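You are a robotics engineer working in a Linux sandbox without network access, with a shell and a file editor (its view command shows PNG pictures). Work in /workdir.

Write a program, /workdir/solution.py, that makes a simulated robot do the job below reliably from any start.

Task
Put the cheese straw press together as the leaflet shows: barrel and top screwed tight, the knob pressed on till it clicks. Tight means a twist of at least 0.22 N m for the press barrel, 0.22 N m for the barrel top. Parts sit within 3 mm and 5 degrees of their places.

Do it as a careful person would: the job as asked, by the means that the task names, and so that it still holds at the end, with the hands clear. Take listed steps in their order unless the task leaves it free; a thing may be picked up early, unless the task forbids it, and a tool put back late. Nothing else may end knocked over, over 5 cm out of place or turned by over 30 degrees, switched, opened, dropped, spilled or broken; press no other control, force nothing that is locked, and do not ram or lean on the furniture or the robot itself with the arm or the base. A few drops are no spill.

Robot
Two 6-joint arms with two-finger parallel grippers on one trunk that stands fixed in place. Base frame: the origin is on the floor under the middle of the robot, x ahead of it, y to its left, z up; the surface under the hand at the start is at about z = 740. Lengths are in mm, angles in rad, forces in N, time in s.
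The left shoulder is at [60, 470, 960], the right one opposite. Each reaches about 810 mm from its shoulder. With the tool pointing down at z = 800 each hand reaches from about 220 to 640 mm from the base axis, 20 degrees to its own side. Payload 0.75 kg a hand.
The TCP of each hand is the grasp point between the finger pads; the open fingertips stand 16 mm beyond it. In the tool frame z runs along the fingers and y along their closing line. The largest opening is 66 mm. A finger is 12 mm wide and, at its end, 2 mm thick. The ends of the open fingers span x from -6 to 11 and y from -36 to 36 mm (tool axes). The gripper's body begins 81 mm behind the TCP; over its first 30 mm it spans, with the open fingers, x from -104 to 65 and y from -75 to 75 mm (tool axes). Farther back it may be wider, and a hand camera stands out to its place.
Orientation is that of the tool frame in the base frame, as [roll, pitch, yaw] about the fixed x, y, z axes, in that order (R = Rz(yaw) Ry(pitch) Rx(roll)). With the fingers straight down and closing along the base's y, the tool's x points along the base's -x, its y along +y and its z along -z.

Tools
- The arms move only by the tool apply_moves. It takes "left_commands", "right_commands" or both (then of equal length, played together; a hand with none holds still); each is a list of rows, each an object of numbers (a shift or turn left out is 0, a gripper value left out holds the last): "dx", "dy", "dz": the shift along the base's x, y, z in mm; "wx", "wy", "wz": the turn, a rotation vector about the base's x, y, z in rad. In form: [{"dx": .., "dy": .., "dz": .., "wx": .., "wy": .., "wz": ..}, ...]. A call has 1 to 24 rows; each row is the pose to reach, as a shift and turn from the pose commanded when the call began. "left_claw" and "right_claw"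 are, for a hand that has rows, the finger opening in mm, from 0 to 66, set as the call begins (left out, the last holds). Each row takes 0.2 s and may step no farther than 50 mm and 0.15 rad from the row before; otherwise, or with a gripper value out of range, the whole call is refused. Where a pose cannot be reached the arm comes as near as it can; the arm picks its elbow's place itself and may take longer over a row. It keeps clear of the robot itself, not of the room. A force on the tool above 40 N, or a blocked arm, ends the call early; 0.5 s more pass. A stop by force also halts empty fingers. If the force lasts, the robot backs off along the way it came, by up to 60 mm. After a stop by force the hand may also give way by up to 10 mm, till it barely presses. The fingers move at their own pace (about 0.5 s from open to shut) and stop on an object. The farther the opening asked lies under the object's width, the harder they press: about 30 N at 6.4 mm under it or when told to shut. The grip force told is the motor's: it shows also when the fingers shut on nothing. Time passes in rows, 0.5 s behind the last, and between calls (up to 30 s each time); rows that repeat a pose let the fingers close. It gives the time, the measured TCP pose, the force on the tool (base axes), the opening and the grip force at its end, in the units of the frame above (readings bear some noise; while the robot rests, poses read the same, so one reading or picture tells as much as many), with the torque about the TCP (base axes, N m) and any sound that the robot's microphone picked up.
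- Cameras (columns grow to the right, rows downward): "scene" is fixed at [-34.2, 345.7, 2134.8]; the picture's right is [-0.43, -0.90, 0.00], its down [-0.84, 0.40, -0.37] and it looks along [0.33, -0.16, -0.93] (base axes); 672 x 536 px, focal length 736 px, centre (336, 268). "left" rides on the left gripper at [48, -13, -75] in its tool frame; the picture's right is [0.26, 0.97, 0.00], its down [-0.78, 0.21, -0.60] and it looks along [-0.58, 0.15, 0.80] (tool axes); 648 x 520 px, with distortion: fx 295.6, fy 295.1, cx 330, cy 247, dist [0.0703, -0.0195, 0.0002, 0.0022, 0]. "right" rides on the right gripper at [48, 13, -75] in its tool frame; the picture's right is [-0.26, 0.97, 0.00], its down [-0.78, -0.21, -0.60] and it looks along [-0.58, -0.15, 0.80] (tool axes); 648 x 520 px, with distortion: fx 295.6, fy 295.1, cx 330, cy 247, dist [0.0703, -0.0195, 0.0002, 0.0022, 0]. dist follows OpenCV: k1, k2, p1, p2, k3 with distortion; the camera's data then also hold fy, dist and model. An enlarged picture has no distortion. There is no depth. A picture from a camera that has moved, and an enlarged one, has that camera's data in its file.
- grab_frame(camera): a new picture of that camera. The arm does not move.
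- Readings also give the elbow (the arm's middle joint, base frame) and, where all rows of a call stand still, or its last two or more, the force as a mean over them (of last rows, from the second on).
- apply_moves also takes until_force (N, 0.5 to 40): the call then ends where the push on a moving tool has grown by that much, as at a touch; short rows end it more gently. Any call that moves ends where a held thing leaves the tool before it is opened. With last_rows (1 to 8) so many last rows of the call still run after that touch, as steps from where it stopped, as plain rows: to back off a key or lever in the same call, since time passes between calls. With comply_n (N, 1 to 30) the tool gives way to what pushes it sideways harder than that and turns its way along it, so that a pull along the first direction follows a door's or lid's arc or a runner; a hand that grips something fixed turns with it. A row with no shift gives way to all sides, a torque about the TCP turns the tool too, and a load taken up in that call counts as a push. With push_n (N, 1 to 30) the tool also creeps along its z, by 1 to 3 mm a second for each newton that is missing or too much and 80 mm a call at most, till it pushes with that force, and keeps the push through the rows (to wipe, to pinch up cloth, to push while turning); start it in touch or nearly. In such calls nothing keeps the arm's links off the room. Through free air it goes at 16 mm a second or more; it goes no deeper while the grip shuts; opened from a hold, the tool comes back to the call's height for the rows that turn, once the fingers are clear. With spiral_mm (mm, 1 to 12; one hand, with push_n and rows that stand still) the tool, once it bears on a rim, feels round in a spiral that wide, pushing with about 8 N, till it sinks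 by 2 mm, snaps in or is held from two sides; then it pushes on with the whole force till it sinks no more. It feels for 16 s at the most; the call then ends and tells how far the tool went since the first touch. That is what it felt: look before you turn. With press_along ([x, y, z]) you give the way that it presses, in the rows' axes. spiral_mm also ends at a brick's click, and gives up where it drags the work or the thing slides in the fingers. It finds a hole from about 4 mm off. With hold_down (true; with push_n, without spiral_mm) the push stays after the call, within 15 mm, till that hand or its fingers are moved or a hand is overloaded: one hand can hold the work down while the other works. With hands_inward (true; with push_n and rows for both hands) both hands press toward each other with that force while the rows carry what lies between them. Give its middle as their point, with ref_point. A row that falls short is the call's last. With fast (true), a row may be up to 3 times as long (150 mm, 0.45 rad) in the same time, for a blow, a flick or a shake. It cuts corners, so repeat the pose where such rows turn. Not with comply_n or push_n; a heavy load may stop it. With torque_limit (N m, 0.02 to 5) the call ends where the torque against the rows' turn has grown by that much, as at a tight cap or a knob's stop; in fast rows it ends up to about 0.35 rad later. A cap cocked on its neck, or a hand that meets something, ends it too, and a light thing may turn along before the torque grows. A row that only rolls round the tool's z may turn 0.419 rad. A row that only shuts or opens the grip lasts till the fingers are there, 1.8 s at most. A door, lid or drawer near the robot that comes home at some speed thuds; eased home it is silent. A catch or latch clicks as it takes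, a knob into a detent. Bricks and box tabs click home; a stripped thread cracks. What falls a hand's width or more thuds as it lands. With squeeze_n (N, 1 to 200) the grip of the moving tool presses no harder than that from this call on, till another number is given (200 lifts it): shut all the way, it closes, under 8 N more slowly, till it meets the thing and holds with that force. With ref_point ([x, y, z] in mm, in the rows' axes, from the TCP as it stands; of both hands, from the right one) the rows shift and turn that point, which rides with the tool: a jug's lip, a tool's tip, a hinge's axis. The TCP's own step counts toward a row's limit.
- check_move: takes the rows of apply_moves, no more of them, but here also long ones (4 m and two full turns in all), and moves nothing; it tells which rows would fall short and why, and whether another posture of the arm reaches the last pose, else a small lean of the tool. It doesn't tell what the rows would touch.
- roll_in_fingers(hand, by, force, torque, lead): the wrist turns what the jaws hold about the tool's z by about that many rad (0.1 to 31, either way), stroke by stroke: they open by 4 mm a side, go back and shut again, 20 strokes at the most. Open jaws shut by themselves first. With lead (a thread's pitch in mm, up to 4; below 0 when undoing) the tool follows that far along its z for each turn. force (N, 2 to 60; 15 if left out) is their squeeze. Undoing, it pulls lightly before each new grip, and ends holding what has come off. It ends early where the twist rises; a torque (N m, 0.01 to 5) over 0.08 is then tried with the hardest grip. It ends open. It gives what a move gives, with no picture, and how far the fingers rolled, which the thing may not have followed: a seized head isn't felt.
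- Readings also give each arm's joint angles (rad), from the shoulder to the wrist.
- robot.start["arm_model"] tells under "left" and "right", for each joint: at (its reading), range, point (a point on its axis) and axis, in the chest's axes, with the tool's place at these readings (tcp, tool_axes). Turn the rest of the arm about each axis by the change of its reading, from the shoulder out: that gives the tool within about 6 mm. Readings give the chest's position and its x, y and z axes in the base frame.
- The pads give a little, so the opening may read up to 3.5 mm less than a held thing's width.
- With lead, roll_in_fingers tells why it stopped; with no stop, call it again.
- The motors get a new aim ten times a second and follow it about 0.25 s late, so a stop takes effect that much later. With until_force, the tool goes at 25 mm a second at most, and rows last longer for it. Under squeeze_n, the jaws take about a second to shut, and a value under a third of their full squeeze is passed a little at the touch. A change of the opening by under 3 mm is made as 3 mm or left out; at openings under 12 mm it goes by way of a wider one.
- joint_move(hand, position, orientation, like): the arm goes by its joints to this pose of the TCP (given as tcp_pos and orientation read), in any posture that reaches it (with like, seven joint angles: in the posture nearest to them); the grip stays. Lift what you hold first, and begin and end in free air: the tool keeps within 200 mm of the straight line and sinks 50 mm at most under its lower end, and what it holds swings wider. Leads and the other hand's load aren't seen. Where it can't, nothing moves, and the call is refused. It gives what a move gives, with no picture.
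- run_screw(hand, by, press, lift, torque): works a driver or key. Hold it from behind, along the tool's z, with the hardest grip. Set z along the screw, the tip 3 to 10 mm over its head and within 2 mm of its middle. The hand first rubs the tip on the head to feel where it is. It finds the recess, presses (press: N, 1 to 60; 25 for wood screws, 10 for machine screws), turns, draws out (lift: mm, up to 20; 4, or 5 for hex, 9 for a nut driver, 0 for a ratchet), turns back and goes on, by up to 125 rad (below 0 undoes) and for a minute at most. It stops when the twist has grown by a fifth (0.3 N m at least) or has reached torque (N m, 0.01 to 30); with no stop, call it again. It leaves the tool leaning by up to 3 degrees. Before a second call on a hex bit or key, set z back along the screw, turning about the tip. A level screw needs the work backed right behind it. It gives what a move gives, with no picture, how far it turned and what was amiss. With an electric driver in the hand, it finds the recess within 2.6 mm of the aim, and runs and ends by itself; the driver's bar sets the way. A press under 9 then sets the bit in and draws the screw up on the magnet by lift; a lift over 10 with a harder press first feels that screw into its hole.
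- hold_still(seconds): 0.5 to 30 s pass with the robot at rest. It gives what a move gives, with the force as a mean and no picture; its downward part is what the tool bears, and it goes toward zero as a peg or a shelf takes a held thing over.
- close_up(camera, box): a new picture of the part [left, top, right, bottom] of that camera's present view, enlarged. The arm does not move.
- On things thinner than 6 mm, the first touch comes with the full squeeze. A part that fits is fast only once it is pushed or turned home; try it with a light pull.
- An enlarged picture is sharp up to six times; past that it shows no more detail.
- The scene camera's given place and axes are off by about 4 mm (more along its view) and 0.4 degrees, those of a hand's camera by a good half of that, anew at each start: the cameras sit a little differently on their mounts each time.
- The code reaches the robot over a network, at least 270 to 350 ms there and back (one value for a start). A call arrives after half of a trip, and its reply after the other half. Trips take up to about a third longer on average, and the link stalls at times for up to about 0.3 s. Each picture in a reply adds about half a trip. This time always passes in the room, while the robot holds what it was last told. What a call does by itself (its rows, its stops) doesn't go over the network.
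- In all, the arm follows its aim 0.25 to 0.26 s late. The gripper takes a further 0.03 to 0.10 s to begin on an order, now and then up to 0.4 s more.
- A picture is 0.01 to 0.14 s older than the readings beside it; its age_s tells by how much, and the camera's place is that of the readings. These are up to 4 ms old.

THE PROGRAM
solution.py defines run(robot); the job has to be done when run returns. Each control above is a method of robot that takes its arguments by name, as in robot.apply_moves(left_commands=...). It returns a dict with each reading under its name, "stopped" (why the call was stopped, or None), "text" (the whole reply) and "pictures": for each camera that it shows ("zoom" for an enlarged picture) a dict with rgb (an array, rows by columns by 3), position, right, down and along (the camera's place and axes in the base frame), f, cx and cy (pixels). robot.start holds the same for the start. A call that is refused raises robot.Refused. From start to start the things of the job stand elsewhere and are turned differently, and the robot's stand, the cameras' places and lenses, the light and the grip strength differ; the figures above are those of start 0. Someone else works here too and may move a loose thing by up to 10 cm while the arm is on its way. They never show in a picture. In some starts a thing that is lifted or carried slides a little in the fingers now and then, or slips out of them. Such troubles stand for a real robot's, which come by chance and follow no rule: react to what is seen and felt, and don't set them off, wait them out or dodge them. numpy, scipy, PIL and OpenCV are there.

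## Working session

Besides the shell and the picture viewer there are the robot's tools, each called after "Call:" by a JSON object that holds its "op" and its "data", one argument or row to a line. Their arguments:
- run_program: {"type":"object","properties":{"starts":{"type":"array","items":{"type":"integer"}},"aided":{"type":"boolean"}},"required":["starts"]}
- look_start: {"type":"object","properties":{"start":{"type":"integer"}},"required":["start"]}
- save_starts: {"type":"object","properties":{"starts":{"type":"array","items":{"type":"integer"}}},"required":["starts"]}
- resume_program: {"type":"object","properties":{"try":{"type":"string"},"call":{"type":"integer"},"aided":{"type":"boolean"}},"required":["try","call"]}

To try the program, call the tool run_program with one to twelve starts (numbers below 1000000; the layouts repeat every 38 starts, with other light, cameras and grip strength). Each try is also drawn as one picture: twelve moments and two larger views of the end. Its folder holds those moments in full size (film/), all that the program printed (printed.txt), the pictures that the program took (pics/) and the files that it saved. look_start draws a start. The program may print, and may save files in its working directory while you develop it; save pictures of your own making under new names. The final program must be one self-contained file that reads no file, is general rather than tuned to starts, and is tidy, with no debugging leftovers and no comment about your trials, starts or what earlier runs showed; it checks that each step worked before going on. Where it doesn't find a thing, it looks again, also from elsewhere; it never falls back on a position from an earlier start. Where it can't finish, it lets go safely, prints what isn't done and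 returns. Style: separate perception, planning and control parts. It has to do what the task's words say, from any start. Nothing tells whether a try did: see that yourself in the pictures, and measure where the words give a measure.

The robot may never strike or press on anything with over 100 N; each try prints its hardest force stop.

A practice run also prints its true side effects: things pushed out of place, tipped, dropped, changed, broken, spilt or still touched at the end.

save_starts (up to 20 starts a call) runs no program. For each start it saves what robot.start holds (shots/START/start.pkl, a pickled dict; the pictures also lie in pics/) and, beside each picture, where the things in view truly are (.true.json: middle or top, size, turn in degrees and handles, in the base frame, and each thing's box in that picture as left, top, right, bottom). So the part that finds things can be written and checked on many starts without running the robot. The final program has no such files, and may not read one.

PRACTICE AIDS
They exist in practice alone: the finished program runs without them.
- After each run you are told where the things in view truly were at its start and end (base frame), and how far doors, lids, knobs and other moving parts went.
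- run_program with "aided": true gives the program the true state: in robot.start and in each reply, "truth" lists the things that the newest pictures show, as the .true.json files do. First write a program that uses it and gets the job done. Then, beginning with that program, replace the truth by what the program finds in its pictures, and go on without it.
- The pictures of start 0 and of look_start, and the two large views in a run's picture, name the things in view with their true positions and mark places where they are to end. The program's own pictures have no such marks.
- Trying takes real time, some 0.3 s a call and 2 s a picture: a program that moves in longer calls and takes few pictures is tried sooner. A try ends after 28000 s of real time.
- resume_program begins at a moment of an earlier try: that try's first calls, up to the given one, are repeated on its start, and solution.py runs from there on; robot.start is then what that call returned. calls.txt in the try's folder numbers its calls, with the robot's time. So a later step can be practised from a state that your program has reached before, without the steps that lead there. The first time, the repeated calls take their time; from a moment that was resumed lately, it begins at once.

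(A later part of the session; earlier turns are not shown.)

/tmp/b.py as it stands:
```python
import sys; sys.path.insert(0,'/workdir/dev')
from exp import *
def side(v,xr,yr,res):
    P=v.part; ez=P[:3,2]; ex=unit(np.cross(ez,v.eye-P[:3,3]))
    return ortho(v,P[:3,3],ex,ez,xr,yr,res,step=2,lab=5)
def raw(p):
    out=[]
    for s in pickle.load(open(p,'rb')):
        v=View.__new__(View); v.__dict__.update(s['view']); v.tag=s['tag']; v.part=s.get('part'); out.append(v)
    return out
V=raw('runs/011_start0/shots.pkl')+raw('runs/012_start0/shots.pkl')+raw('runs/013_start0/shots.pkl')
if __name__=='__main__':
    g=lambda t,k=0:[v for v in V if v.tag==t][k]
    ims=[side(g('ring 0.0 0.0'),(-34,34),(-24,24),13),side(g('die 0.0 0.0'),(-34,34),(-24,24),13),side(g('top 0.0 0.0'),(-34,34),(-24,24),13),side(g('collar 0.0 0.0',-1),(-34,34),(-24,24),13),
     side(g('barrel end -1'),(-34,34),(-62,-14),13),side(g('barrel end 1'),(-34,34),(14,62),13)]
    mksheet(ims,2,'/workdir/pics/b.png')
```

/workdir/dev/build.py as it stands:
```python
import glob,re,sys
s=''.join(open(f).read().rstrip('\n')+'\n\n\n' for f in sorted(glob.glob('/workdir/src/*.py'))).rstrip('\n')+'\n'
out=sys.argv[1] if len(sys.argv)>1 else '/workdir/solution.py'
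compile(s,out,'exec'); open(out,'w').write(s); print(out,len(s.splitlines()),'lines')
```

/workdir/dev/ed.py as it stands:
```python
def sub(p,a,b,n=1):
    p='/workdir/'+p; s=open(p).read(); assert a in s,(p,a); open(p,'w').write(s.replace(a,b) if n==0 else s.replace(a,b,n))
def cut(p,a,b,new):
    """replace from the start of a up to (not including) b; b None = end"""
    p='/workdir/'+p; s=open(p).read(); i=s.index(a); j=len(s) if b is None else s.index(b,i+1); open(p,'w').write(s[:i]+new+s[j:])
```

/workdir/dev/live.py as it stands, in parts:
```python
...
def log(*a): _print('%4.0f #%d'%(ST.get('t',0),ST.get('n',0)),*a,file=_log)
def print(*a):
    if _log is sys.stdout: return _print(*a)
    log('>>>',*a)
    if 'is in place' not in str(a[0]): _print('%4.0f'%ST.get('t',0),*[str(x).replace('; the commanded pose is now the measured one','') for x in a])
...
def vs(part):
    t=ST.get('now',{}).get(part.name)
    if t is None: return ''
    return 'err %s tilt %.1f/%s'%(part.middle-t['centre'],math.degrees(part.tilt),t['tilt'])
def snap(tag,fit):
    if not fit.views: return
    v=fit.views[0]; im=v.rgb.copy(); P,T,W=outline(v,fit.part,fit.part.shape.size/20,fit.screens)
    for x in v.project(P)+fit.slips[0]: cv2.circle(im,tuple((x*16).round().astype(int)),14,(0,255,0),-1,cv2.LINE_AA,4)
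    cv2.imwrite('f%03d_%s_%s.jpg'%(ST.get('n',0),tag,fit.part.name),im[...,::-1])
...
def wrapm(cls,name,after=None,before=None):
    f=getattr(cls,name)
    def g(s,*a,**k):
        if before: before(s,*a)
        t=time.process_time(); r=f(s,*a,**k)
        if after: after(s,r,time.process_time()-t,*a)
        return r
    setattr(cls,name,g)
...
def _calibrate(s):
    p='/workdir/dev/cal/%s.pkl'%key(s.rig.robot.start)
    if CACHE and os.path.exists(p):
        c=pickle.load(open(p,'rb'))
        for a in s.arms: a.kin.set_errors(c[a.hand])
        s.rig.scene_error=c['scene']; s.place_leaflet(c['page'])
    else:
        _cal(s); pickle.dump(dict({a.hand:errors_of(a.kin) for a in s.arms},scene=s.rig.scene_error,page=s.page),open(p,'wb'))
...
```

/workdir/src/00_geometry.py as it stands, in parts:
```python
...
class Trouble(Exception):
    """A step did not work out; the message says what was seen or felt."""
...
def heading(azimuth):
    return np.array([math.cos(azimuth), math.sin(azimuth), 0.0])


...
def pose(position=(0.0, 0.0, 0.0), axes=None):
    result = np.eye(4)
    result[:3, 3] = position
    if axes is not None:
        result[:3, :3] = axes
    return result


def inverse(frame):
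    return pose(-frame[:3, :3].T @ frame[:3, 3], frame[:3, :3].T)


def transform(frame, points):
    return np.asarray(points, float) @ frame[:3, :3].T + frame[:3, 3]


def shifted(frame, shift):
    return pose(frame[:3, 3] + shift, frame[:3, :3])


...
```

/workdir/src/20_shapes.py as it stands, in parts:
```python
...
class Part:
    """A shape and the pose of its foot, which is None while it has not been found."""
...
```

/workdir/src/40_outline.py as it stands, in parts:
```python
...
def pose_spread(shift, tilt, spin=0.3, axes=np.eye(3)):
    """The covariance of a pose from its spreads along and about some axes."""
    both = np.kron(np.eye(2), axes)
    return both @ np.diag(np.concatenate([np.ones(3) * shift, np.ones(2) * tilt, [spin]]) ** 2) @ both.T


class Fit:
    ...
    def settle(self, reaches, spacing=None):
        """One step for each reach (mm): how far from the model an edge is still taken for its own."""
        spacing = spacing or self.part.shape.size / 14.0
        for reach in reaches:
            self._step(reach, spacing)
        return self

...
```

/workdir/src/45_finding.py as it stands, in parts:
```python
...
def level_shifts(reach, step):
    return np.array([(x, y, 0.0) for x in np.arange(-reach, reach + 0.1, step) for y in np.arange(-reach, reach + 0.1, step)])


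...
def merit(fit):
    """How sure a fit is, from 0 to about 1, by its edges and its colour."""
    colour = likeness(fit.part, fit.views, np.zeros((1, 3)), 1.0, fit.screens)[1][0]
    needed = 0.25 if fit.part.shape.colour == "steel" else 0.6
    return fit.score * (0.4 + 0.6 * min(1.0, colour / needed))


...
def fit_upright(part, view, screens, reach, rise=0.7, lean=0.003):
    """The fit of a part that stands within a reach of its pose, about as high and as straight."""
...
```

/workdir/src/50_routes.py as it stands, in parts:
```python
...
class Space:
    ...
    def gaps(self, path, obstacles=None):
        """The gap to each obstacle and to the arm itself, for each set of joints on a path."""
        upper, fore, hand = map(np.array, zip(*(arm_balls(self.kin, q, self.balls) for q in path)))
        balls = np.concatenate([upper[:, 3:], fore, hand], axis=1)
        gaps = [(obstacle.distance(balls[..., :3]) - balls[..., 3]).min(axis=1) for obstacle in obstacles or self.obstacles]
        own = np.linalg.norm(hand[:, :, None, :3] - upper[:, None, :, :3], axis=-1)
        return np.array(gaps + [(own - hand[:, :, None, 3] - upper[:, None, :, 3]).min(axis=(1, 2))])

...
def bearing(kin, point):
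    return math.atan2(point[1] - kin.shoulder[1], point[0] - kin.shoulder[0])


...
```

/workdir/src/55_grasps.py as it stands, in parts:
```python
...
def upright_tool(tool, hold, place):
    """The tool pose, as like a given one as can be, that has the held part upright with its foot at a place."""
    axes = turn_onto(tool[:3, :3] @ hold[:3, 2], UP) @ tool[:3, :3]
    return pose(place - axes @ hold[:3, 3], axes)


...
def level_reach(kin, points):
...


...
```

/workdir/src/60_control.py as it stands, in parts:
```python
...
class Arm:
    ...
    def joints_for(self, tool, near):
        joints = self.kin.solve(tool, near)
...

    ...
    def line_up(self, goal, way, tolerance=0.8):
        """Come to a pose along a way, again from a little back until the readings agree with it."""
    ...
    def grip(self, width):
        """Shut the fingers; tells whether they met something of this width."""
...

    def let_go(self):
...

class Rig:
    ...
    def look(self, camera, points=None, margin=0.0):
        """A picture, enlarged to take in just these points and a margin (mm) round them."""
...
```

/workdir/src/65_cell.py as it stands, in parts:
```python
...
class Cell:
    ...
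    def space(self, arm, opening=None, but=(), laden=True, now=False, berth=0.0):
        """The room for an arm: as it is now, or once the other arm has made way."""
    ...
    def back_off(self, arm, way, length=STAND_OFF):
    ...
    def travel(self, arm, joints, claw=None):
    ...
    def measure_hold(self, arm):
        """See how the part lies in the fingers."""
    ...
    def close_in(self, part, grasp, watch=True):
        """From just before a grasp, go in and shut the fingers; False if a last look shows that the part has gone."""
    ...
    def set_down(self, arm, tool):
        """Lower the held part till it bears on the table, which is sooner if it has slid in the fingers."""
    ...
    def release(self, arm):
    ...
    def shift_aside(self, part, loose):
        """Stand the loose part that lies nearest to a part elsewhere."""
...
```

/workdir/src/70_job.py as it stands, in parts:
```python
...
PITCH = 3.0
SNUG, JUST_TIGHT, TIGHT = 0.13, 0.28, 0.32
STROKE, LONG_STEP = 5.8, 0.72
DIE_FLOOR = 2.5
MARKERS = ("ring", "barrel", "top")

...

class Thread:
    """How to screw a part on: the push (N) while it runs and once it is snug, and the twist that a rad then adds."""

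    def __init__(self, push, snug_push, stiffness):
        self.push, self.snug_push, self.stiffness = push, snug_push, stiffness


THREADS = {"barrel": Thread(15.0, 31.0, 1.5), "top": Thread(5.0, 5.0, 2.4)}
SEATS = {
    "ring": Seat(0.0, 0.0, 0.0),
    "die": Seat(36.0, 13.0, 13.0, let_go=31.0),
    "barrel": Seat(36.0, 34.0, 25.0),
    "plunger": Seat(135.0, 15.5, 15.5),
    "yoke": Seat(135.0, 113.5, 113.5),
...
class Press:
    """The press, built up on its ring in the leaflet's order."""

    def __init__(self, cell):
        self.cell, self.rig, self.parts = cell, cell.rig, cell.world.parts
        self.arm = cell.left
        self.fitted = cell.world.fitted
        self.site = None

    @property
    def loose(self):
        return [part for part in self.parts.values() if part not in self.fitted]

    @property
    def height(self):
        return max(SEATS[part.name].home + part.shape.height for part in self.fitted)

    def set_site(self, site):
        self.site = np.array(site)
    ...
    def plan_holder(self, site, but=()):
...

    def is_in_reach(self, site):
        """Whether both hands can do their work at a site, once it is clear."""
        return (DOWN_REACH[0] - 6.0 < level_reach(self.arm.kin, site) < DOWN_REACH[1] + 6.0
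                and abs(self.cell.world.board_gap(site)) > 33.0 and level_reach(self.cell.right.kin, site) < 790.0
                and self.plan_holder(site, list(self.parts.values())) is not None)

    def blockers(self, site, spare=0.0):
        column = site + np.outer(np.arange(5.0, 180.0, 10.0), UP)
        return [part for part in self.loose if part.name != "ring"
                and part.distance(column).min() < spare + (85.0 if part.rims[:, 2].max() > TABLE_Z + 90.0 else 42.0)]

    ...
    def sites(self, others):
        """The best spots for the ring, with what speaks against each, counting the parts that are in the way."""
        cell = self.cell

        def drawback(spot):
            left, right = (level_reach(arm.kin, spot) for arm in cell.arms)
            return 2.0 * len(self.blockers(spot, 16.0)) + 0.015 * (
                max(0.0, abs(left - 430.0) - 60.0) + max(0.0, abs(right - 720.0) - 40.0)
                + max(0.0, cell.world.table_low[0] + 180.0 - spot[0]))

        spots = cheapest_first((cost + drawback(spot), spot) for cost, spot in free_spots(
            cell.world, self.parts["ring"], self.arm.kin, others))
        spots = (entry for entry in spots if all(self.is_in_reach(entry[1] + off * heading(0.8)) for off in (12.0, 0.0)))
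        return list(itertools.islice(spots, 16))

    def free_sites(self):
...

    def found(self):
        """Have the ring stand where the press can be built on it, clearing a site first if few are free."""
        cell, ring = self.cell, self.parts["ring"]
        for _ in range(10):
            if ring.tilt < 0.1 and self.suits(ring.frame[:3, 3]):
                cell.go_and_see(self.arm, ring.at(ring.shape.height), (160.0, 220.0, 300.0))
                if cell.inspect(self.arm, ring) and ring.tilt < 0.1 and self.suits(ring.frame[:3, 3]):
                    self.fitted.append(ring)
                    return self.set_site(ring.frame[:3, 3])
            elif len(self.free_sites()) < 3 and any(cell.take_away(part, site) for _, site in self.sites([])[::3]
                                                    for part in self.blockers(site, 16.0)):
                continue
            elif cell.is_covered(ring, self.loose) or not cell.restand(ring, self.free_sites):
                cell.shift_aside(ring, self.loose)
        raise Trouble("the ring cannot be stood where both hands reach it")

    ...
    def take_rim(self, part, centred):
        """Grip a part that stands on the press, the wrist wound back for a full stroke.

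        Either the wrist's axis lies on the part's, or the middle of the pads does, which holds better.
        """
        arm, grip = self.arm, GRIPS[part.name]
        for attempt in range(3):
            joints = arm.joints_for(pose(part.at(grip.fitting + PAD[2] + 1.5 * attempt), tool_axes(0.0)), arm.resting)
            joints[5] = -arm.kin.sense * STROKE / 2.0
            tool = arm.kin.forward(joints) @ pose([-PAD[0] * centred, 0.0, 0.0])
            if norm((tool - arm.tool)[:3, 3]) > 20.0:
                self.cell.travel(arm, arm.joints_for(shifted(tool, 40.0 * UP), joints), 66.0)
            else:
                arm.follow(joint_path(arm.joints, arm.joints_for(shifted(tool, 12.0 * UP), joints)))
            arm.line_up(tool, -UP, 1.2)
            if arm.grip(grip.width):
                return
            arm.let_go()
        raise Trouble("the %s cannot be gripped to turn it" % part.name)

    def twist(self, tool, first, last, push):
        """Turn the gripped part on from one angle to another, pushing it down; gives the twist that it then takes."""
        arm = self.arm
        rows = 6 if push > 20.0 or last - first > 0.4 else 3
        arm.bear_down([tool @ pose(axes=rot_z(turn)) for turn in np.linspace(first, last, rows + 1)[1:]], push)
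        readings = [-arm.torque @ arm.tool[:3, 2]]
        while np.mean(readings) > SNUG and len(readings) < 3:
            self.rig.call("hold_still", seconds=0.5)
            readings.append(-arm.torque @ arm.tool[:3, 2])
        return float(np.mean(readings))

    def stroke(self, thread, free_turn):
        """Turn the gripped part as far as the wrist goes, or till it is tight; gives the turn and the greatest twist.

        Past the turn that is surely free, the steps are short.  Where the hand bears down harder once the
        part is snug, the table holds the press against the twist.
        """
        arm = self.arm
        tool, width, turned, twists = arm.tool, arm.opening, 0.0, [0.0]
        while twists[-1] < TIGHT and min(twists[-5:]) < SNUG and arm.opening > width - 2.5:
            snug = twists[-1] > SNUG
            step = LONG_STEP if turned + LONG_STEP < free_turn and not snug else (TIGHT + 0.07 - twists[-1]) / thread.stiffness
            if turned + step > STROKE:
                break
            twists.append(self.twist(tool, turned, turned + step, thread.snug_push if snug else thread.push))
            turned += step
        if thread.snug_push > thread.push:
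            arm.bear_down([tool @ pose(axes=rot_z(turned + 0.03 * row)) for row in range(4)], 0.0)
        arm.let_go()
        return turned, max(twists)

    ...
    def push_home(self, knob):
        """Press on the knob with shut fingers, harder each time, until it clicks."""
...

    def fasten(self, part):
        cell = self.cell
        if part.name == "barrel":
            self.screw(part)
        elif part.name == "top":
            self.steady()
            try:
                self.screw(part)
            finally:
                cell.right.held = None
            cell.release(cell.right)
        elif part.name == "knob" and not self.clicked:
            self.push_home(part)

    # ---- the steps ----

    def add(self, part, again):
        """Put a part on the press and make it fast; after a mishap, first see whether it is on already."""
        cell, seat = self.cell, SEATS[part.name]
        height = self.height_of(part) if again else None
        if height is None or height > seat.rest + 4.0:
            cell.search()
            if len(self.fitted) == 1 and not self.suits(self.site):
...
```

```bash
cd /workdir && cp -r src dev/src_044 && cat > /tmp/e1.py <<'EOF'
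import sys; sys.path.insert(0,'/workdir/dev')
from ed import *
J='src/70_job.py'
sub(J,'''SNUG, JUST_TIGHT, TIGHT = 0.13, 0.28, 0.32
STROKE, LONG_STEP = 5.8, 0.72
DIE_FLOOR = 2.5
''','''SNUG, JUST_TIGHT, TIGHT, TWIST_PER_RAD = 0.13, 0.29, 0.33, 2.4
STROKE, LONG_STEP = 5.8, 0.72
DIE_FLOOR, RING_GRIP = 2.5, 22.0
''')
cut(J,'class Thread:','SEATS = {','')
cut(J,'    def is_in_reach(self, site):','    def blockers(','''    def is_in_reach(self, site, spare=0.0):
        """Whether both hands can do their work at a site once it is clear, the right one with some reach to spare."""
        right = self.cell.right.kin
        return (DOWN_REACH[0] - 6.0 < level_reach(self.arm.kin, site) < DOWN_REACH[1] + 6.0
                and abs(self.cell.world.board_gap(site)) > 33.0 and level_reach(right, site) + spare < 790.0
                and all(self.plan_holder(site + off * heading(bearing(right, site)), self.parts.values()) is not None
                        for off in {spare, 0.0}))

''')
sub(J,'''        spots = (entry for entry in spots if all(self.is_in_reach(entry[1] + off * heading(0.8)) for off in (12.0, 0.0)))
        return list(itertools.islice(spots, 16))
''','''        return list(itertools.islice((entry for entry in spots if self.is_in_reach(entry[1], 12.0)), 16))
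''')
sub(J,'''    def found(self):''','''    def sites_nearby(self):
        """Spots to move the press to once the barrel is on: level with its site, and the nearest first."""
        board_gap, barrel = self.cell.world.board_gap, self.parts["barrel"]
        spots = self.site + sorted(level_shifts(60.0, 10.0), key=norm)
        return (spot for spare in (15.0, 0.0) for spot in spots if board_gap(spot) * board_gap(self.site) > 0.0
                and set(self.blockers(spot)) <= {barrel} and self.is_in_reach(spot, spare))

    def found(self):''')
sub(J,'rows = 6 if push > 20.0 or last - first > 0.4 else 3','rows = 6 if last - first > 0.4 else 3')
cut(J,'    def stroke(self, thread, free_turn):','    @property\n    def clicked','''    def stroke(self, push, free_turn, enough):
        """Turn the gripped part till it takes enough twist, slips or the wrist is wound up.

        Past the turn that is surely free, the steps are short.  Gives the turn and the greatest twist.
        """
        arm = self.arm
        tool, width, turned, twists = arm.tool, arm.opening, 0.0, [0.0]
        while twists[-1] < enough and min(twists[-5:]) < SNUG and arm.opening > width - 2.5:
            is_free = turned + LONG_STEP < free_turn and twists[-1] < SNUG
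            step = LONG_STEP if is_free else (TIGHT + 0.07 - twists[-1]) / TWIST_PER_RAD
            if turned + step > STROKE:
                break
            twists.append(self.twist(tool, turned, turned + step, push))
            turned += step
        return turned, max(twists)

    def gap(self, part):
        """How far a part on the press still has to go down."""
        return part.frame[2, 3] - self.site[2] - SEATS[part.name].home

    def screw(self, part, push, enough, centred=False):
        """Grip a part, screw it on by one stroke and see where it has got to; gives the greatest twist."""
        gap = self.gap(part)
        self.take_rim(part, centred)
        turned, twist = self.stroke(push, 2 * math.pi * (gap - 1.2) / PITCH, enough)
        self.arm.let_go()
        guess = Part(part.shape, shifted(part.frame, -min(PITCH * turned / (2 * math.pi), gap) * UP))
        fit = fit_upright(guess, self.rig.look("left", guess.rims, 12.0), self.fitted, 9.0, rise=1.0)
        part.frame = fit.part.frame if merit(fit) > 0.33 else guess.frame
        self.set_site(np.append(part.at(part.shape.height)[:2], self.site[2]))
        return twist

    def run_down(self, barrel):
        """Screw the barrel down till it is snug, bearing down on it so that the table holds the ring."""
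        for _ in range(7):
            gap = self.gap(barrel)
            if (self.screw(barrel, 15.0, SNUG) > SNUG or gap < 1.5) and self.gap(barrel) < 2.0:
                return
        raise Trouble("the barrel does not go down its thread")

    def plan_steadying(self, newest, spots, but=()):
        """The first of the spots from a function at which the right hand gets at the press, and its aim there."""
        for _ in range(4):
            for spot in spots():
                plan = self.plan_holder(spot, but)
                if plan is not None:
                    return spot, plan
            self.cell.back_off(self.arm, UP)
            self.cell.shift_aside(self.parts["ring"], [part for part in self.loose if part is not newest])
        raise Trouble("the right hand cannot get at the press")

    def steady(self, part, plan):
        """Take a part of the press from the side with the right hand, which is just before it."""
        self.cell.right.wide = 66.0
        plan.notes.update(hold=inverse(plan.tool) @ part.frame, width=GRIPS[part.name].width)
        self.cell.close_in(part, plan, watch=False)

    def steady_ring(self, plan):
        """See where the ring hangs under the barrel in the left hand, and take it there with the right one."""
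        ring, barrel = self.parts["ring"], self.parts["barrel"]
        self.cell.travel(self.cell.right, plan.before, 66.0)
        self.cell.measure_hold(self.arm)
        ring.frame = barrel.frame @ pose(-SEATS["barrel"].home * UP)
        fit = Fit(ring, [self.rig.look("right", ring.rims, 14.0)], pose_spread(2.5, 0.03), [barrel]).settle(ROUGH_REACHES)
        if fit.score > 0.4:
            ring.frame = fit.part.frame
        plan.tool = shifted(plan.tool, ring.at(RING_GRIP) - transform(plan.tool, PAD))
        self.steady(ring, plan)

    def tighten_barrel(self, barrel):
        """Lift the press a little so that the right hand can hold the ring against the twist; gives that twist."""
        cell, arm, right = self.cell, self.arm, self.cell.right
        self.run_down(barrel)
        spot, plan = self.plan_steadying(barrel, self.sites_nearby, [*self.fitted, barrel])
        lifted = spot + (plan.notes["height"] - RING_GRIP) * UP
        self.take_rim(barrel, True)
        arm.held, arm.hold, arm.width = barrel, inverse(arm.tool) @ barrel.frame, arm.opening
        try:
            arm.line_up(shifted(arm.tool, lifted - self.site), UP, 2.0)
            self.set_site(lifted)
            self.steady_ring(plan)
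            return self.stroke(0.0, 0.0, TIGHT)[1]
        finally:
            right.let_go()
            cell.back_off(right, -right.tool[:3, 2])
            self.set_site(spot)
            if arm.held is not None:
                cell.measure_hold(arm)
                cell.set_down(arm, upright_tool(arm.tool, arm.hold, spot + SEATS["barrel"].home * UP))

    def tighten_top(self, top):
        """Screw the top down while the right hand holds the barrel, never twisting it back; gives the greatest twist."""
        cell, right, twists = self.cell, self.cell.right, [0.0]
        plan = self.plan_steadying(top, lambda: [self.site])[1]
        cell.travel(right, plan.before, 66.0)
        self.steady(self.parts["barrel"], plan)
        try:
            while len(twists) < 9 and max(twists) < TIGHT and min(twists[-3:]) < JUST_TIGHT:
                twists.append(self.screw(top, 5.0, TIGHT, twists[-1] > SNUG + 0.06))
            cell.back_off(self.arm, UP)
        finally:
            right.held = None
        cell.release(right)
        return max(twists)

''')
cut(J,'    def fasten(self, part):','    # ---- the steps','''    def fasten(self, part):
        if part.name != "knob":
            twist = self.tighten_barrel(part) if part.name == "barrel" else self.tighten_top(part)
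            if twist < JUST_TIGHT:
                raise Trouble("the %s does not get tight" % part.name)
            print("The %s is tight at %.2f N m." % (part.name, twist))
        elif not self.clicked:
            self.push_home(part)

''')
sub(J,'''        arm, grip = self.arm, GRIPS[part.name]
        for attempt in range(3):
            joints = arm.joints_for(pose(part.at(grip.fitting''','''        arm, grip = self.arm, GRIPS[part.name]
        arm.wide = 66.0
        for attempt in range(3):
            joints = arm.joints_for(pose(part.at(grip.fitting''')
EOF
python /tmp/e1.py && cat dev/ed.py && cat >> dev/live.py <<'EOF'
def _yaws():
    n=ST.get('now',{}); r,b=(n.get(k,{}) for k in('ring','barrel'))
    return 'ring %s %s rel %s tilt %s'%(r.get('centre'),r.get('yaw'),(b.get('yaw',0)-r.get('yaw',0)+180)%360-180,r.get('tilt'))
def _steady(s,part,plan):
    t=ST.get('now',{}).get(part.name); log('steady',part.name,part.middle,vs(part),_yaws())
wrapm(Press,'steady',before=_steady)
wrapm(Press,'tighten_barrel',lambda s,r,t,b:log('tighten_barrel',r,s.site,_yaws()))
wrapm(Press,'plan_steadying',lambda s,r,t,*a:log('plan_steadying',s.site,r[0],r[1].notes,r[1].before,'%.1fs'%t))
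_Fit=Fit.settle
def _settle(s,*a,**k):
    r=_Fit(s,*a,**k)
    if sys._getframe(1).f_code.co_name=='steady_ring' and _log is not sys.stdout:
        log('ring look %.2f'%r.score,'moved',r.part.middle-Part(r.part.shape,r.guess).middle,vs(r.part)); snap('side',r)
    return r
Fit.settle=_settle
EOF
cat > solution.py <<'EOF'
import sys; sys.path.insert(0,'/workdir/dev')
from live import *
import live
_add=Press.add
def add(s,part,again):
    _add(s,part,again)
    if part.name=='barrel': log('END',live._yaws()); raise SystemExit
Press.add=add
def run(robot):
    try: live.run(robot)
    except SystemExit: pass
EOF
python dev/build.py /tmp/b.py && python dev/unused.py /tmp/b.py 2>&1 | tail -5
```

```text
def sub(p,a,b,n=1):
    p='/workdir/'+p; s=open(p).read(); assert a in s,(p,a); open(p,'w').write(s.replace(a,b) if n==0 else s.replace(a,b,n))
def cut(p,a,b,new):
    """replace from the start of a up to (not including) b; b None = end"""
    p='/workdir/'+p; s=open(p).read(); i=s.index(a); j=len(s) if b is None else s.index(b,i+1); open(p,'w').write(s[:i]+new+s[j:])
/tmp/b.py 2942 lines
long []
```

Call:
{"op": "run_program", "data": {
  "starts": [57,76,79,84],
  "aided": true
}}

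```text
start 57: the program ran to its end; ended at 406 s after 188 calls; force stops 0; side effects: none; picture: runs/045_start57/film.png
truly, at the start (base frame, mm): press foot ring middle [416.0, 160.0, 758.0], turned -77.0 degrees; star die middle [354.0, 323.0, 746.0], turned 108.0 degrees; plunger middle [550.0, -108.0, 832.0], turned 76.0 degrees; finger yoke middle [479.0, 412.0, 755.0], turned -49.0 degrees; stop collar middle [404.0, -216.0, 759.0], turned 21.0 degrees; press barrel middle [575.0, 267.0, 795.0], turned 109.0 degrees; barrel top middle [307.0, 117.0, 748.0], turned -118.0 degrees; palm knob middle [341.0, -153.0, 765.0], turned -19.0 degrees; maple board middle [438.0, -99.0, 745.0], turned -92.0 degrees; maple board middle [357.0, 499.0, 745.0], turned -92.0 degrees; leaflet middle [762.0, 171.0, 873.0], turned -92.0 degrees
truly, at the end (base frame, mm): press foot ring middle [412.0, 169.0, 758.0], turned 178.0 degrees; star die middle [412.0, 169.0, 759.0], turned -11.0 degrees; plunger middle [550.0, -108.0, 832.0], turned 76.0 degrees; finger yoke middle [479.0, 412.0, 755.0], turned -49.0 degrees; stop collar middle [404.0, -216.0, 759.0], turned 21.0 degrees; press barrel middle [412.0, 169.0, 820.0], turned -26.0 degrees; barrel top middle [307.0, 117.0, 748.0], turned -118.0 degrees; palm knob middle [341.0, -153.0, 765.0], turned -19.0 degrees; maple board middle [438.0, -99.0, 745.0], turned -92.0 degrees; leaflet middle [762.0, 171.0, 873.0], turned -92.0 degrees; maple board middle [357.0, 499.0, 745.0], turned -92.0 degrees
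 389 The barrel is tight at 0.63 N m.

start 76: the program ran to its end; ended at 653 s after 306 calls; force stops 0; side effects: none; picture: runs/045_start76/film.png
truly, at the start (base frame, mm): press foot ring middle [461.0, 155.0, 758.0], turned -87.0 degrees; star die middle [545.0, 423.0, 756.0], turned -83.0 degrees; plunger middle [382.0, -104.0, 832.0], turned -62.0 degrees; finger yoke middle [393.0, 593.0, 755.0], turned 165.0 degrees; stop collar middle [383.0, 134.0, 749.0], turned -165.0 degrees; press barrel middle [573.0, 252.0, 795.0], turned -56.0 degrees; barrel top middle [392.0, 252.0, 748.0], turned 139.0 degrees; palm knob middle [569.0, -10.0, 765.0], turned -165.0 degrees; maple board middle [450.0, -100.0, 745.0], turned -92.0 degrees; maple board middle [459.0, 514.0, 745.0], turned -74.0 degrees
truly, at the end (base frame, mm): press foot ring middle [459.0, 161.0, 758.0], turned -157.0 degrees; star die middle [459.0, 161.0, 759.0], turned 173.0 degrees; plunger middle [382.0, -104.0, 832.0], turned -62.0 degrees; finger yoke middle [393.0, 593.0, 755.0], turned 165.0 degrees; stop collar middle [383.0, 134.0, 749.0], turned -165.0 degrees; press barrel middle [459.0, 161.0, 820.0], turned -150.0 degrees; barrel top middle [392.0, 252.0, 748.0], turned 139.0 degrees; palm knob middle [569.0, -10.0, 765.0], turned -165.0 degrees; maple board middle [450.0, -100.0, 745.0], turned -92.0 degrees; leaflet middle [800.0, 235.0, 873.0], turned -81.0 degrees; maple board middle [459.0, 514.0, 745.0], turned -74.0 degrees
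 117 Trouble with the barrel: the fingers shut to 54 mm on the barrel.
 413 The barrel is tight at 0.45 N m.
 413 Trouble with the barrel: there is no free way for the right arm.
 422 Trouble with the barrel: there is no free way for the right arm.
 521 The barrel is tight at 0.43 N m.
 521 Trouble with the barrel: there is no free way for the right arm.
 530 Trouble with the barrel: there is no free way for the right arm.
 634 The barrel is tight at 0.41 N m.

start 79: the program ran to its end; ended at 456 s after 211 calls; force stops 0; side effects: none; picture: runs/045_start79/film.png
truly, at the start (base frame, mm): press foot ring middle [410.0, 214.0, 758.0], turned -87.0 degrees; star die middle [452.0, 340.0, 746.0], turned -46.0 degrees; plunger middle [516.0, -204.0, 832.0], turned -146.0 degrees; finger yoke middle [316.0, 519.0, 755.0], turned 105.0 degrees; stop collar middle [471.0, 72.0, 749.0], turned -86.0 degrees; press barrel middle [487.0, 549.0, 805.0], turned 168.0 degrees; barrel top middle [291.0, 23.0, 757.0], turned 165.0 degrees; palm knob middle [452.0, -215.0, 765.0], turned -9.0 degrees; maple board middle [404.0, -112.0, 745.0], turned -92.0 degrees
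truly, at the end (base frame, mm): press foot ring middle [394.0, 199.0, 758.0], turned -158.0 degrees; star die middle [394.0, 199.0, 759.0], turned -136.0 degrees; plunger middle [516.0, -204.0, 832.0], turned -146.0 degrees; finger yoke middle [316.0, 519.0, 755.0], turned 105.0 degrees; stop collar middle [471.0, 72.0, 749.0], turned -86.0 degrees; press barrel middle [394.0, 199.0, 820.0], turned 40.0 degrees; barrel top middle [291.0, 23.0, 757.0], turned 165.0 degrees; palm knob middle [452.0, -215.0, 765.0], turned -9.0 degrees; maple board middle [385.0, 518.0, 745.0], turned -89.0 degrees; leaflet middle [766.0, 200.0, 873.0], turned -82.0 degrees; maple board middle [404.0, -112.0, 745.0], turned -92.0 degrees
 438 The barrel is tight at 0.64 N m.

start 84: the program ran to its end; ended at 426 s after 203 calls; force stops 0; side effects: none; picture: runs/045_start84/film.png
truly, at the start (base frame, mm): press foot ring middle [446.0, 182.0, 758.0], turned -113.0 degrees; star die middle [311.0, 81.0, 746.0], turned -104.0 degrees; plunger middle [416.0, 105.0, 772.0], turned -6.0 degrees; stop collar middle [531.0, 113.0, 749.0], turned -157.0 degrees; press barrel middle [324.0, 397.0, 805.0], turned -34.0 degrees; barrel top middle [553.0, -32.0, 754.0], turned 77.0 degrees; palm knob middle [332.0, -224.0, 765.0], turned 53.0 degrees; maple board middle [415.0, -141.0, 745.0], turned -107.0 degrees; maple board middle [437.0, 417.0, 745.0], turned -104.0 degrees
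truly, at the end (base frame, mm): press foot ring middle [426.0, 178.0, 758.0], turned -168.0 degrees; star die middle [426.0, 177.0, 759.0], turned -139.0 degrees; plunger middle [300.0, 228.0, 822.0], turned 38.0 degrees; finger yoke middle [523.0, 488.0, 755.0], turned -139.0 degrees; stop collar middle [531.0, 113.0, 749.0], turned -157.0 degrees; press barrel middle [426.0, 178.0, 820.0], turned -119.0 degrees; barrel top middle [553.0, -32.0, 754.0], turned 77.0 degrees; palm knob middle [332.0, -224.0, 765.0], turned 53.0 degrees; maple board middle [437.0, 417.0, 745.0], turned -104.0 degrees; leaflet middle [755.0, 168.0, 873.0], turned -86.0 degrees; maple board middle [415.0, -141.0, 745.0], turned -107.0 degrees
 408 The barrel is tight at 0.46 N m.
```

```bash
cd /workdir && for s in 57 76; do echo == $s; awk '/plan_steadying/{p=1} p' runs/045_start$s/log.txt | cut -c1-190 | head -48; done; for s in 79 84; do echo == $s; awk '/plan_steadying/{p=1} p' runs/045_start$s/log.txt | grep -E "twist|ring look|steady|tighten|END|hold" | cut -c1-190; done
```

```text
== 57
 323 #151 plan_steadying [415.  168.1 738.8] [415.  168.1 738.8] {'height': 82.0} [ 1.1  1.   1.6 -0.1 -0.9  0. ] 0.0s
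 333 #154   line_up left [-0.6  0.9 -0.6] F [ 1.1 -0.6  2.2] Mz -0.01 op 65.6
 335 #155   grip left True 46.9 48.2 N 33.1
 344 #159   line_up left [-0.7  0.4 -3.3] F [-0.1 -0.5 -6. ] Mz -0.01 op 46.9
 348 #160   joint_move right [ 0.7  0.5  0.   1.7 -0.1 -0.2  0. ]
 354 #163 fit_held barrel 0.59/0.59 [415.  167.5 824.8] err [ 2.9  0.5 -2.2] tilt 1.0/1 0.0s
 354 #163   hold left [ 1.  -2.2 99.1] lean 0.9
 354 #164 ring look 0.84 moved [ 2.1 -1.   0.9] err [ 2.9  0.5 -1.4] tilt 0.9/1
 354 #164 steady ring [415.9 167.5 818.6] err [ 2.9  0.5 -1.4] tilt 0.9/1 ring [413.0, 167.0, 820.0] -179.0 rel 162.0 tilt 1
 364 #168   line_up right [0.2 0.5 0.7] F [-2.8 -5.5  3. ] Mz 0.04 op 66.0
 366 #169   advance right z 826 [ 0.3 -0.9 -1.1] [] F [-3.1 -6.4  2.9] Mz -0.03 op 66.0
 368 #170   grip right True 57.6 58.6 N 33.3
 373 #173   twist 0.2 push 0 -> 0.63 [0.8 0.  0.8] F [-0.9  0.8 -4.9] Mz 0.56 op 46.9
 376 #176 fit_held barrel 0.61/0.61 [416.3 166.2 829.2] err [ 3.1 -0.  -1.8] tilt 0.8/0 0.0s
 376 #176   hold left [ 0.8 -1.8 99. ] lean 0.6
 379 #177   line_up left [-0.2 -0.8  0.3] F [ 0.7 -0.4 -0.9] Mz 0.01 op 46.9
 381 #178   advance left z 892 [-0.2  0.5  0.3] [] F [ 0.3 -0.6 -0.6] Mz -0.01 op 46.9
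 383 #179   advance left z 881 [-0.1  0.5  0.2] [] F [ 0.4 -0.9 -0.5] Mz 0.04 op 46.9
 385 #180   advance left z 872 [ 0.9  0.2 -0.4] [1.5] F [ 0.7 -0.9 10.7] Mz 0.01 op 46.9
 389 #182 tighten_barrel 0.6278862372923402 [415.  168.1 738.8] ring [413.0, 167.0, 824.0] 178.0 rel 157.0 tilt 0
 389 #182 >>> The barrel is tight at 0.63 N m.
 392 #183   joint_move right [ 0.3  0.2  0.   1.8 -0.1  0.2  0. ]
 406 #188 fit_upright ring 0.38/0.32 [415.5 168.5 739. ] err [ 3.5 -0.5 -1. ] tilt 0.0/0 0.0s
 406 #188 fit_upright barrel 0.63/0.63 [416.  168.1 762.7] err [ 3.9 -0.9 -2.3] tilt 0.1/0 0.0s
 406 #188 fit_upright barrel 0.34/0.34 [413.1 171.6 771.6] err [1.2 2.5 6.6] tilt 0.1/0 0.0s
 406 #188 fit_on_axis barrel 0.63/0.63 [415.5 168.3 762.1] err [ 3.6 -0.8 -2.9] tilt 0.1/0 0.0s
 406 #188 END ring [412.0, 169.0, 758.0] 178.0 rel 156.0 tilt 0
== 76
 340 #161 plan_steadying [454.6 158.4 738.7] [454.6 158.4 738.7] {'height': 82.0} [ 1.   1.   1.5  0.  -0.9  0. ] 0.0s
 349 #163   line_up left [-0.   0.5 -0.2] F [ 0.7 -0.1  1.7] Mz 0.02 op 65.8
 350 #164   grip left True 47.3 48.2 N 28.3
 359 #168   line_up left [ 0.2  0.4 -4.5] F [ 0.4 -0.3 -5.7] Mz 0.04 op 47.3
 364 #169   joint_move right [ 0.6  0.3  0.   1.8  0.  -0.2  0. ]
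 370 #172 fit_held barrel 0.61/0.61 [456.3 158.8 823.5] err [-0.6  0.  -1.5] tilt 0.3/0 0.0s
 370 #172   hold left [ 0.9  0.  99.6] lean 0.5
 370 #173 ring look 0.81 moved [ 1.9 -0.7  0.1] err [-1.1 -0.8 -1.4] tilt 0.2/0
 370 #173 steady ring [455.9 158.2 816.6] err [-1.1 -0.8 -1.4] tilt 0.2/0 ring [457.0, 159.0, 818.0] -125.0 rel 11.0 tilt 0
 378 #176   line_up right [ 0.5 -0.8  0.1] F [-3.5 -5.3  3. ] Mz -0.02 op 66.1
 380 #177   advance right z 824 [ 1.2 -0.8 -0.4] [] F [-3.8 -6.4  3.3] Mz 0.03 op 66.1
 382 #178   grip right True 58.3 58.6 N 28.2
 384 #179   twist 0.2 push 0 -> 0.13 [-0.1  0.3  1.4] F [-3.   2.3 -4.5] Mz 0.13 op 46.7
 388 #182   twist 0.3 push 0 -> 0.18 [-0.4  0.3  1.7] F [-1.6  1.2 -2.1] Mz 0.18 op 46.7
 393 #185   twist 0.4 push 0 -> 0.45 [-0.3  0.2  1. ] F [-1.3 -0.  -1.1] Mz 0.39 op 46.7
 397 #188 fit_held barrel 0.46/0.46 [455.9 155.9 821.6] err [-0.8  0.1 -6.5] tilt 1.5/0 0.1s
 397 #188   hold left [  0.9   1.2 104.9] lean 1.4
 404 #191   line_up left [ 0.5  1.1 -0.8] F [ 0.8 -0.3 -0.9] Mz 0.02 op 46.7
 406 #192   advance left z 898 [-0.4 -0.1 -0.5] [] F [ 0.4 -0.6 -1.4] Mz -0.01 op 46.7
 408 #193   advance left z 887 [ 0.2  0.9 -1.6] [] F [ 0.6 -0.9 -1.1] Mz 0.04 op 46.7
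 410 #194   advance left z 878 [ 0.5  0.4 -2.2] [1.5] F [ 0.8 -0.2 -1.3] Mz 0.02 op 46.7
 413 #196 tighten_barrel 0.44654559265079263 [454.6 158.4 738.7] ring [457.0, 157.0, 821.0] -133.0 rel 8.0 tilt 0
 413 #196 >>> The barrel is tight at 0.45 N m.
 413 #196 >>> Trouble with the barrel: there is no free way for the right arm.
 413 #196 recover
 422 #200 >>> Trouble with the barrel: there is no free way for the right arm.
 422 #200 recover
 434 #205   joint_move right [0.2 0.  0.  1.9 0.  0.2 0. ]
 447 #210 fit_upright ring 0.35/0.27 [457.1 160.2 739. ] err [-0.9  0.2 -1. ] tilt 0.1/0 0.0s
 447 #210 fit_upright barrel 0.61/0.61 [457.8 159.7 762.7] err [-0.2 -0.2 -2.3] tilt 0.1/0 0.0s
 447 #210 fit_upright barrel 0.35/0.35 [453.1 162.9 772.5] err [-4.9  2.9  7.5] tilt 0.0/0 0.0s
 447 #210 fit_on_axis barrel 0.61/0.61 [457.5 159.8 762.1] err [-0.5 -0.2 -2.9] tilt 0.1/0 0.0s
 457 #213   line_up left [-0.2 -0.3  0.3] F [ 0.8 -0.3  1.6] Mz 0.01 op 65.8
 459 #214   grip left True 46.7 48.2 N 27.8
 464 #217   twist 0.2 push 15 -> 0.13 [-0.7  0.6 -0.6] F [ 4.9 -3.4 12.7] Mz 0.08 op 46.7
 465 #219 fit_upright barrel 0.62/0.62 [457.2 160.8 763.3] err [-0.7 -0.3 -1.7] tilt 0.1/0 0.0s
 465 #219 plan_steadying [457.4 160.7 738.7] [457.4 160.7 738.7] {'height': 82.0} [ 1.   1.   1.5  0.  -0.9  0. ] 0.0s
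 469 #221   line_up left [-0.8 -0.6  0.4] F [ 0.7 -0.6  1.4] Mz 0.00 op 65.8
 471 #222   grip left True 47.3 48.2 N 28.3
 480 #226   line_up left [-0.2  0.  -3.6] F [ 0.1  0.1 -5.3] Mz 0.00 op 47.3
 486 #227   joint_move right [ 0.6  0.3  0.   1.7  0.  -0.2  0. ]
 491 #230 fit_held barrel 0.61/0.61 [458.7 159.6 824.3] err [-0.5 -0.2 -1.7] tilt 0.3/0 0.0s
 491 #230   hold left [  1.2  -0.3 100.1] lean 0.2
 491 #231 ring look 0.83 moved [ 1.8 -1.1  0.2] err [-0.6 -0.1 -1.5] tilt 0.4/0
 491 #231 steady ring [458.4 158.9 817.5] err [-0.6 -0.1 -1.5] tilt 0.4/0 ring [459.0, 159.0, 819.0] -142.0 rel 8.0 tilt 0
 494 #232   line_up right [0.  0.5 0.1] F [-3.6 -5.   2.9] Mz -0.01 op 66.1
 496 #233   advance right z 825 [-1.1  0.4 -1.6] [] F [-4.3 -6.3  2.7] Mz -0.06 op 66.1
 498 #234   grip right True 58.3 58.6 N 28.1
== 79
 379 #177 plan_steadying [397.9 197.6 738.5] [397.9 197.6 738.5] {'height': 82.0} [ 1.1  1.   1.5  0.1 -0.8  0. ] 0.0s
 407 #188   hold left [ 0.8  0.3 99.1] lean 0.3
 407 #189 ring look 0.85 moved [2.1 0.8 1.4] err [ 4.7 -0.3 -1.6] tilt 0.2/0
 407 #189 steady ring [398.7 196.7 819.4] err [ 4.7 -0.3 -1.6] tilt 0.2/0 ring [394.0, 197.0, 821.0] -156.0 rel -156.0 tilt 0
 422 #196   twist 0.2 push 0 -> 0.64 [-0.   0.1 -1.1] F [ 3.7 -3.7 -1.5] Mz 0.57 op 46.6
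 426 #199   hold left [ 0.6  0.5 99.2] lean 0.6
 438 #205 tighten_barrel 0.6378556358583624 [397.9 197.6 738.5] ring [393.0, 196.0, 821.0] -158.0 rel -162.0 tilt 0
 455 #211 END ring [394.0, 199.0, 758.0] -158.0 rel -162.0 tilt 0
== 84
 346 #166 plan_steadying [438.  175.4 738.4] [428.  175.4 738.4] {'height': 82.0} [ 1.1  1.   1.5 -0.  -0.9 -0. ] 0.0s
 375 #178   hold left [ 1.2 -1.2 98.5] lean 0.1
 375 #179 ring look 0.83 moved [2.  0.3 1.6] err [ 3.9 -1.7 -0.9] tilt 0.3/0
 375 #179 steady ring [429.9 175.3 820.1] err [ 3.9 -1.7 -0.9] tilt 0.3/0 ring [426.0, 177.0, 821.0] -165.0 rel 55.0 tilt 0
 391 #187   twist 0.2 push 0 -> 0.46 [ 1.2 -0.3  0.6] F [ 1.  -0.6 -3.7] Mz 0.41 op 46.5
 394 #190   hold left [ 1.2 -1.1 98.4] lean 1.2
 408 #197 tighten_barrel 0.4562417742685502 [428.  175.4 738.4] ring [426.0, 177.0, 824.0] -168.0 rel 49.0 tilt 0
 425 #203 END ring [426.0, 178.0, 758.0] -168.0 rel 49.0 tilt 0
```

```bash
cd /workdir && sed -i 's/SNUG, JUST_TIGHT, TIGHT, TWIST_PER_RAD = 0.13, 0.29, 0.33, 2.4/SNUG, JUST_TIGHT, TIGHT, TWIST_PER_RAD = 0.13, 0.29, 0.33, 3.6/' src/70_job.py && cat >> dev/live.py <<'EOF'
_pr=plan_route
def plan_route(space,begin,end,*a):
    r=_pr(space,begin,end,*a)
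    if r is None and _log is not sys.stdout:
        os.makedirs('fits',exist_ok=True); pickle.dump((space,begin,end),open('fits/%03d_route.pkl'%ST.get('n',0),'wb')); log('NO ROUTE',begin,end,space.gaps([begin]).ravel().round(),space.gaps([end]).ravel().round())
    return r
EOF
sed -n '196,206p' runs/045_start76/calls.txt | cut -c1-220; awk '/#230/{p=1} p' runs/045_start76/log.txt | cut -c1-170 | head -40
```

```text
196 413.2 s apply_moves
197 416.7 s hold_still
198 418.2 s apply_moves
199 419.6 s apply_moves
200 421.8 s apply_moves
201 425.4 s hold_still
202 426.9 s apply_moves
203 428.4 s apply_moves
204 430.6 s apply_moves
205 433.8 s apply_moves
206 435.3 s joint_move
 491 #230 fit_held barrel 0.61/0.61 [458.7 159.6 824.3] err [-0.5 -0.2 -1.7] tilt 0.3/0 0.0s
 491 #230   hold left [  1.2  -0.3 100.1] lean 0.2
 491 #231 ring look 0.83 moved [ 1.8 -1.1  0.2] err [-0.6 -0.1 -1.5] tilt 0.4/0
 491 #231 steady ring [458.4 158.9 817.5] err [-0.6 -0.1 -1.5] tilt 0.4/0 ring [459.0, 159.0, 819.0] -142.0 rel 8.0 tilt 0
 494 #232   line_up right [0.  0.5 0.1] F [-3.6 -5.   2.9] Mz -0.01 op 66.1
 496 #233   advance right z 825 [-1.1  0.4 -1.6] [] F [-4.3 -6.3  2.7] Mz -0.06 op 66.1
 498 #234   grip right True 58.3 58.6 N 28.1
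 503 #237   twist 0.2 push 0 -> 0.43 [ 0.7 -0.3  1.6] F [-1.7  0.9 -3.8] Mz 0.38 op 46.7
 507 #240 fit_held barrel 0.62/0.62 [459.  159.2 827.6] err [-1.  -0.  -1.4] tilt 0.2/0 0.0s
 507 #240   hold left [  1.3  -0.3 100.8] lean 1.1
 512 #242   line_up left [-0.7  0.5 -1.1] F [ 0.7 -0.6 -1. ] Mz 0.02 op 46.7
 514 #243   advance left z 893 [ 0.1  1.5 -1.1] [] F [ 0.4 -0.3 -1.1] Mz 0.01 op 46.7
 515 #244   advance left z 882 [-0.6 -0.  -1.4] [] F [ 0.1  0.2 -1.1] Mz -0.03 op 46.7
 517 #245   advance left z 873 [-0.6  0.1 -0.7] [1.5] F [ 0.2 -0.9  5.1] Mz 0.01 op 46.7
 521 #247 tighten_barrel 0.4329779286218483 [457.4 160.7 738.7] ring [460.0, 159.0, 822.0] -143.0 rel 7.0 tilt 0
 521 #247 >>> The barrel is tight at 0.43 N m.
 521 #247 >>> Trouble with the barrel: there is no free way for the right arm.
 521 #247 recover
 530 #251 >>> Trouble with the barrel: there is no free way for the right arm.
 530 #251 recover
 542 #256   joint_move right [ 0.2  0.   0.   1.9 -0.   0.2  0. ]
 555 #261 fit_upright ring 0.36/0.29 [458.7 160.7 739. ] err [-0.3 -0.3 -1. ] tilt 0.0/0 0.0s
 555 #261 fit_upright barrel 0.62/0.62 [459.3 160.2 762.6] err [ 0.4 -0.8 -2.4] tilt 0.0/0 0.0s
 555 #261 fit_upright barrel 0.35/0.35 [454.7 163.6 772.4] err [-4.4  2.6  7.4] tilt 0.1/0 0.0s
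 555 #261 fit_on_axis barrel 0.60/0.60 [459.  160.2 761.9] err [ 0.1 -0.8 -3.1] tilt 0.0/0 0.0s
 565 #264   line_up left [-1.1 -0.2  0.7] F [ 0.7 -0.6  1.6] Mz 0.03 op 65.8
 567 #265   grip left True 47.3 48.2 N 28.1
 572 #268   twist 0.2 push 15 -> 0.13 [-1.   0.1 -0.6] F [ 1.4 -1.2 12. ] Mz 0.12 op 47.3
 574 #270 fit_upright barrel 0.62/0.62 [457.6 161.1 763.2] err [-0.3  0.1 -1.8] tilt 0.1/0 0.0s
 574 #270 plan_steadying [457.8 161.  738.7] [457.8 161.  738.7] {'height': 82.0} [ 1.   1.   1.5  0.  -0.9  0. ] 0.0s
 578 #272   line_up left [ 0.8  0.7 -0.2] F [ 0.5 -0.7  1.3] Mz -0.01 op 66.1
 580 #273   grip left True 47.0 48.2 N 27.7
 588 #277   line_up left [ 0.3 -0.3 -2.5] F [ 1.2 -0.5 -5.5] Mz 0.03 op 47.0
 594 #278   joint_move right [ 0.6  0.3  0.   1.7  0.  -0.2  0. ]
 599 #281 fit_held barrel 0.56/0.56 [458.9 159.9 825.5] err [-0.7  0.5 -1.5] tilt 0.8/1 0.0s
 599 #281   hold left [ 1.4 -0.5 99.3] lean 1.0
 599 #282 ring look 0.83 moved [ 1.7 -0.7  0.6] err [-0.4  0.1 -1.1] tilt 0.7/1
 599 #282 steady ring [458.6 159.1 818.9] err [-0.4  0.1 -1.1] tilt 0.7/1 ring [459.0, 159.0, 820.0] -152.0 rel 7.0 tilt 1
 607 #285   line_up right [-0.2 -0.7  0. ] F [-3.2 -5.6  3.1] Mz 0.04 op 66.1
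 610 #286   advance right z 826 [-0.6  0.9 -0.8] [] F [-3.6 -6.5  3. ] Mz 0.02 op 66.1
```

Call:
{"op": "run_program", "data": {
  "starts": [76],
  "aided": true
}}

```text
start 76: the program ran to its end; ended at 572 s after 268 calls; force stops 0; side effects: none; picture: runs/046_start76/film.png
truly, at the start (base frame, mm): press foot ring middle [461.0, 155.0, 758.0], turned -87.0 degrees; star die middle [545.0, 423.0, 756.0], turned -83.0 degrees; plunger middle [382.0, -104.0, 832.0], turned -62.0 degrees; finger yoke middle [393.0, 593.0, 755.0], turned 165.0 degrees; stop collar middle [383.0, 134.0, 749.0], turned -165.0 degrees; press barrel middle [573.0, 252.0, 795.0], turned -56.0 degrees; barrel top middle [392.0, 252.0, 748.0], turned 139.0 degrees; palm knob middle [569.0, -10.0, 765.0], turned -165.0 degrees; maple board middle [450.0, -100.0, 745.0], turned -92.0 degrees; maple board middle [459.0, 514.0, 745.0], turned -74.0 degrees
truly, at the end (base frame, mm): press foot ring middle [457.0, 165.0, 758.0], turned -155.0 degrees; star die middle [458.0, 165.0, 759.0], turned 175.0 degrees; plunger middle [382.0, -104.0, 832.0], turned -62.0 degrees; finger yoke middle [393.0, 593.0, 755.0], turned 165.0 degrees; stop collar middle [383.0, 134.0, 749.0], turned -165.0 degrees; press barrel middle [457.0, 165.0, 820.0], turned -148.0 degrees; barrel top middle [392.0, 252.0, 748.0], turned 139.0 degrees; palm knob middle [569.0, -10.0, 765.0], turned -165.0 degrees; maple board middle [450.0, -100.0, 745.0], turned -92.0 degrees; leaflet middle [800.0, 235.0, 873.0], turned -81.0 degrees; maple board middle [459.0, 514.0, 745.0], turned -74.0 degrees
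 426 The barrel is tight at 0.45 N m.
 426 Trouble with the barrel: there is no free way for the right arm.
 435 Trouble with the barrel: there is no free way for the right arm.
 444 Trouble with the barrel: there is no free way for the right arm.
 553 The barrel is tight at 0.36 N m.
```

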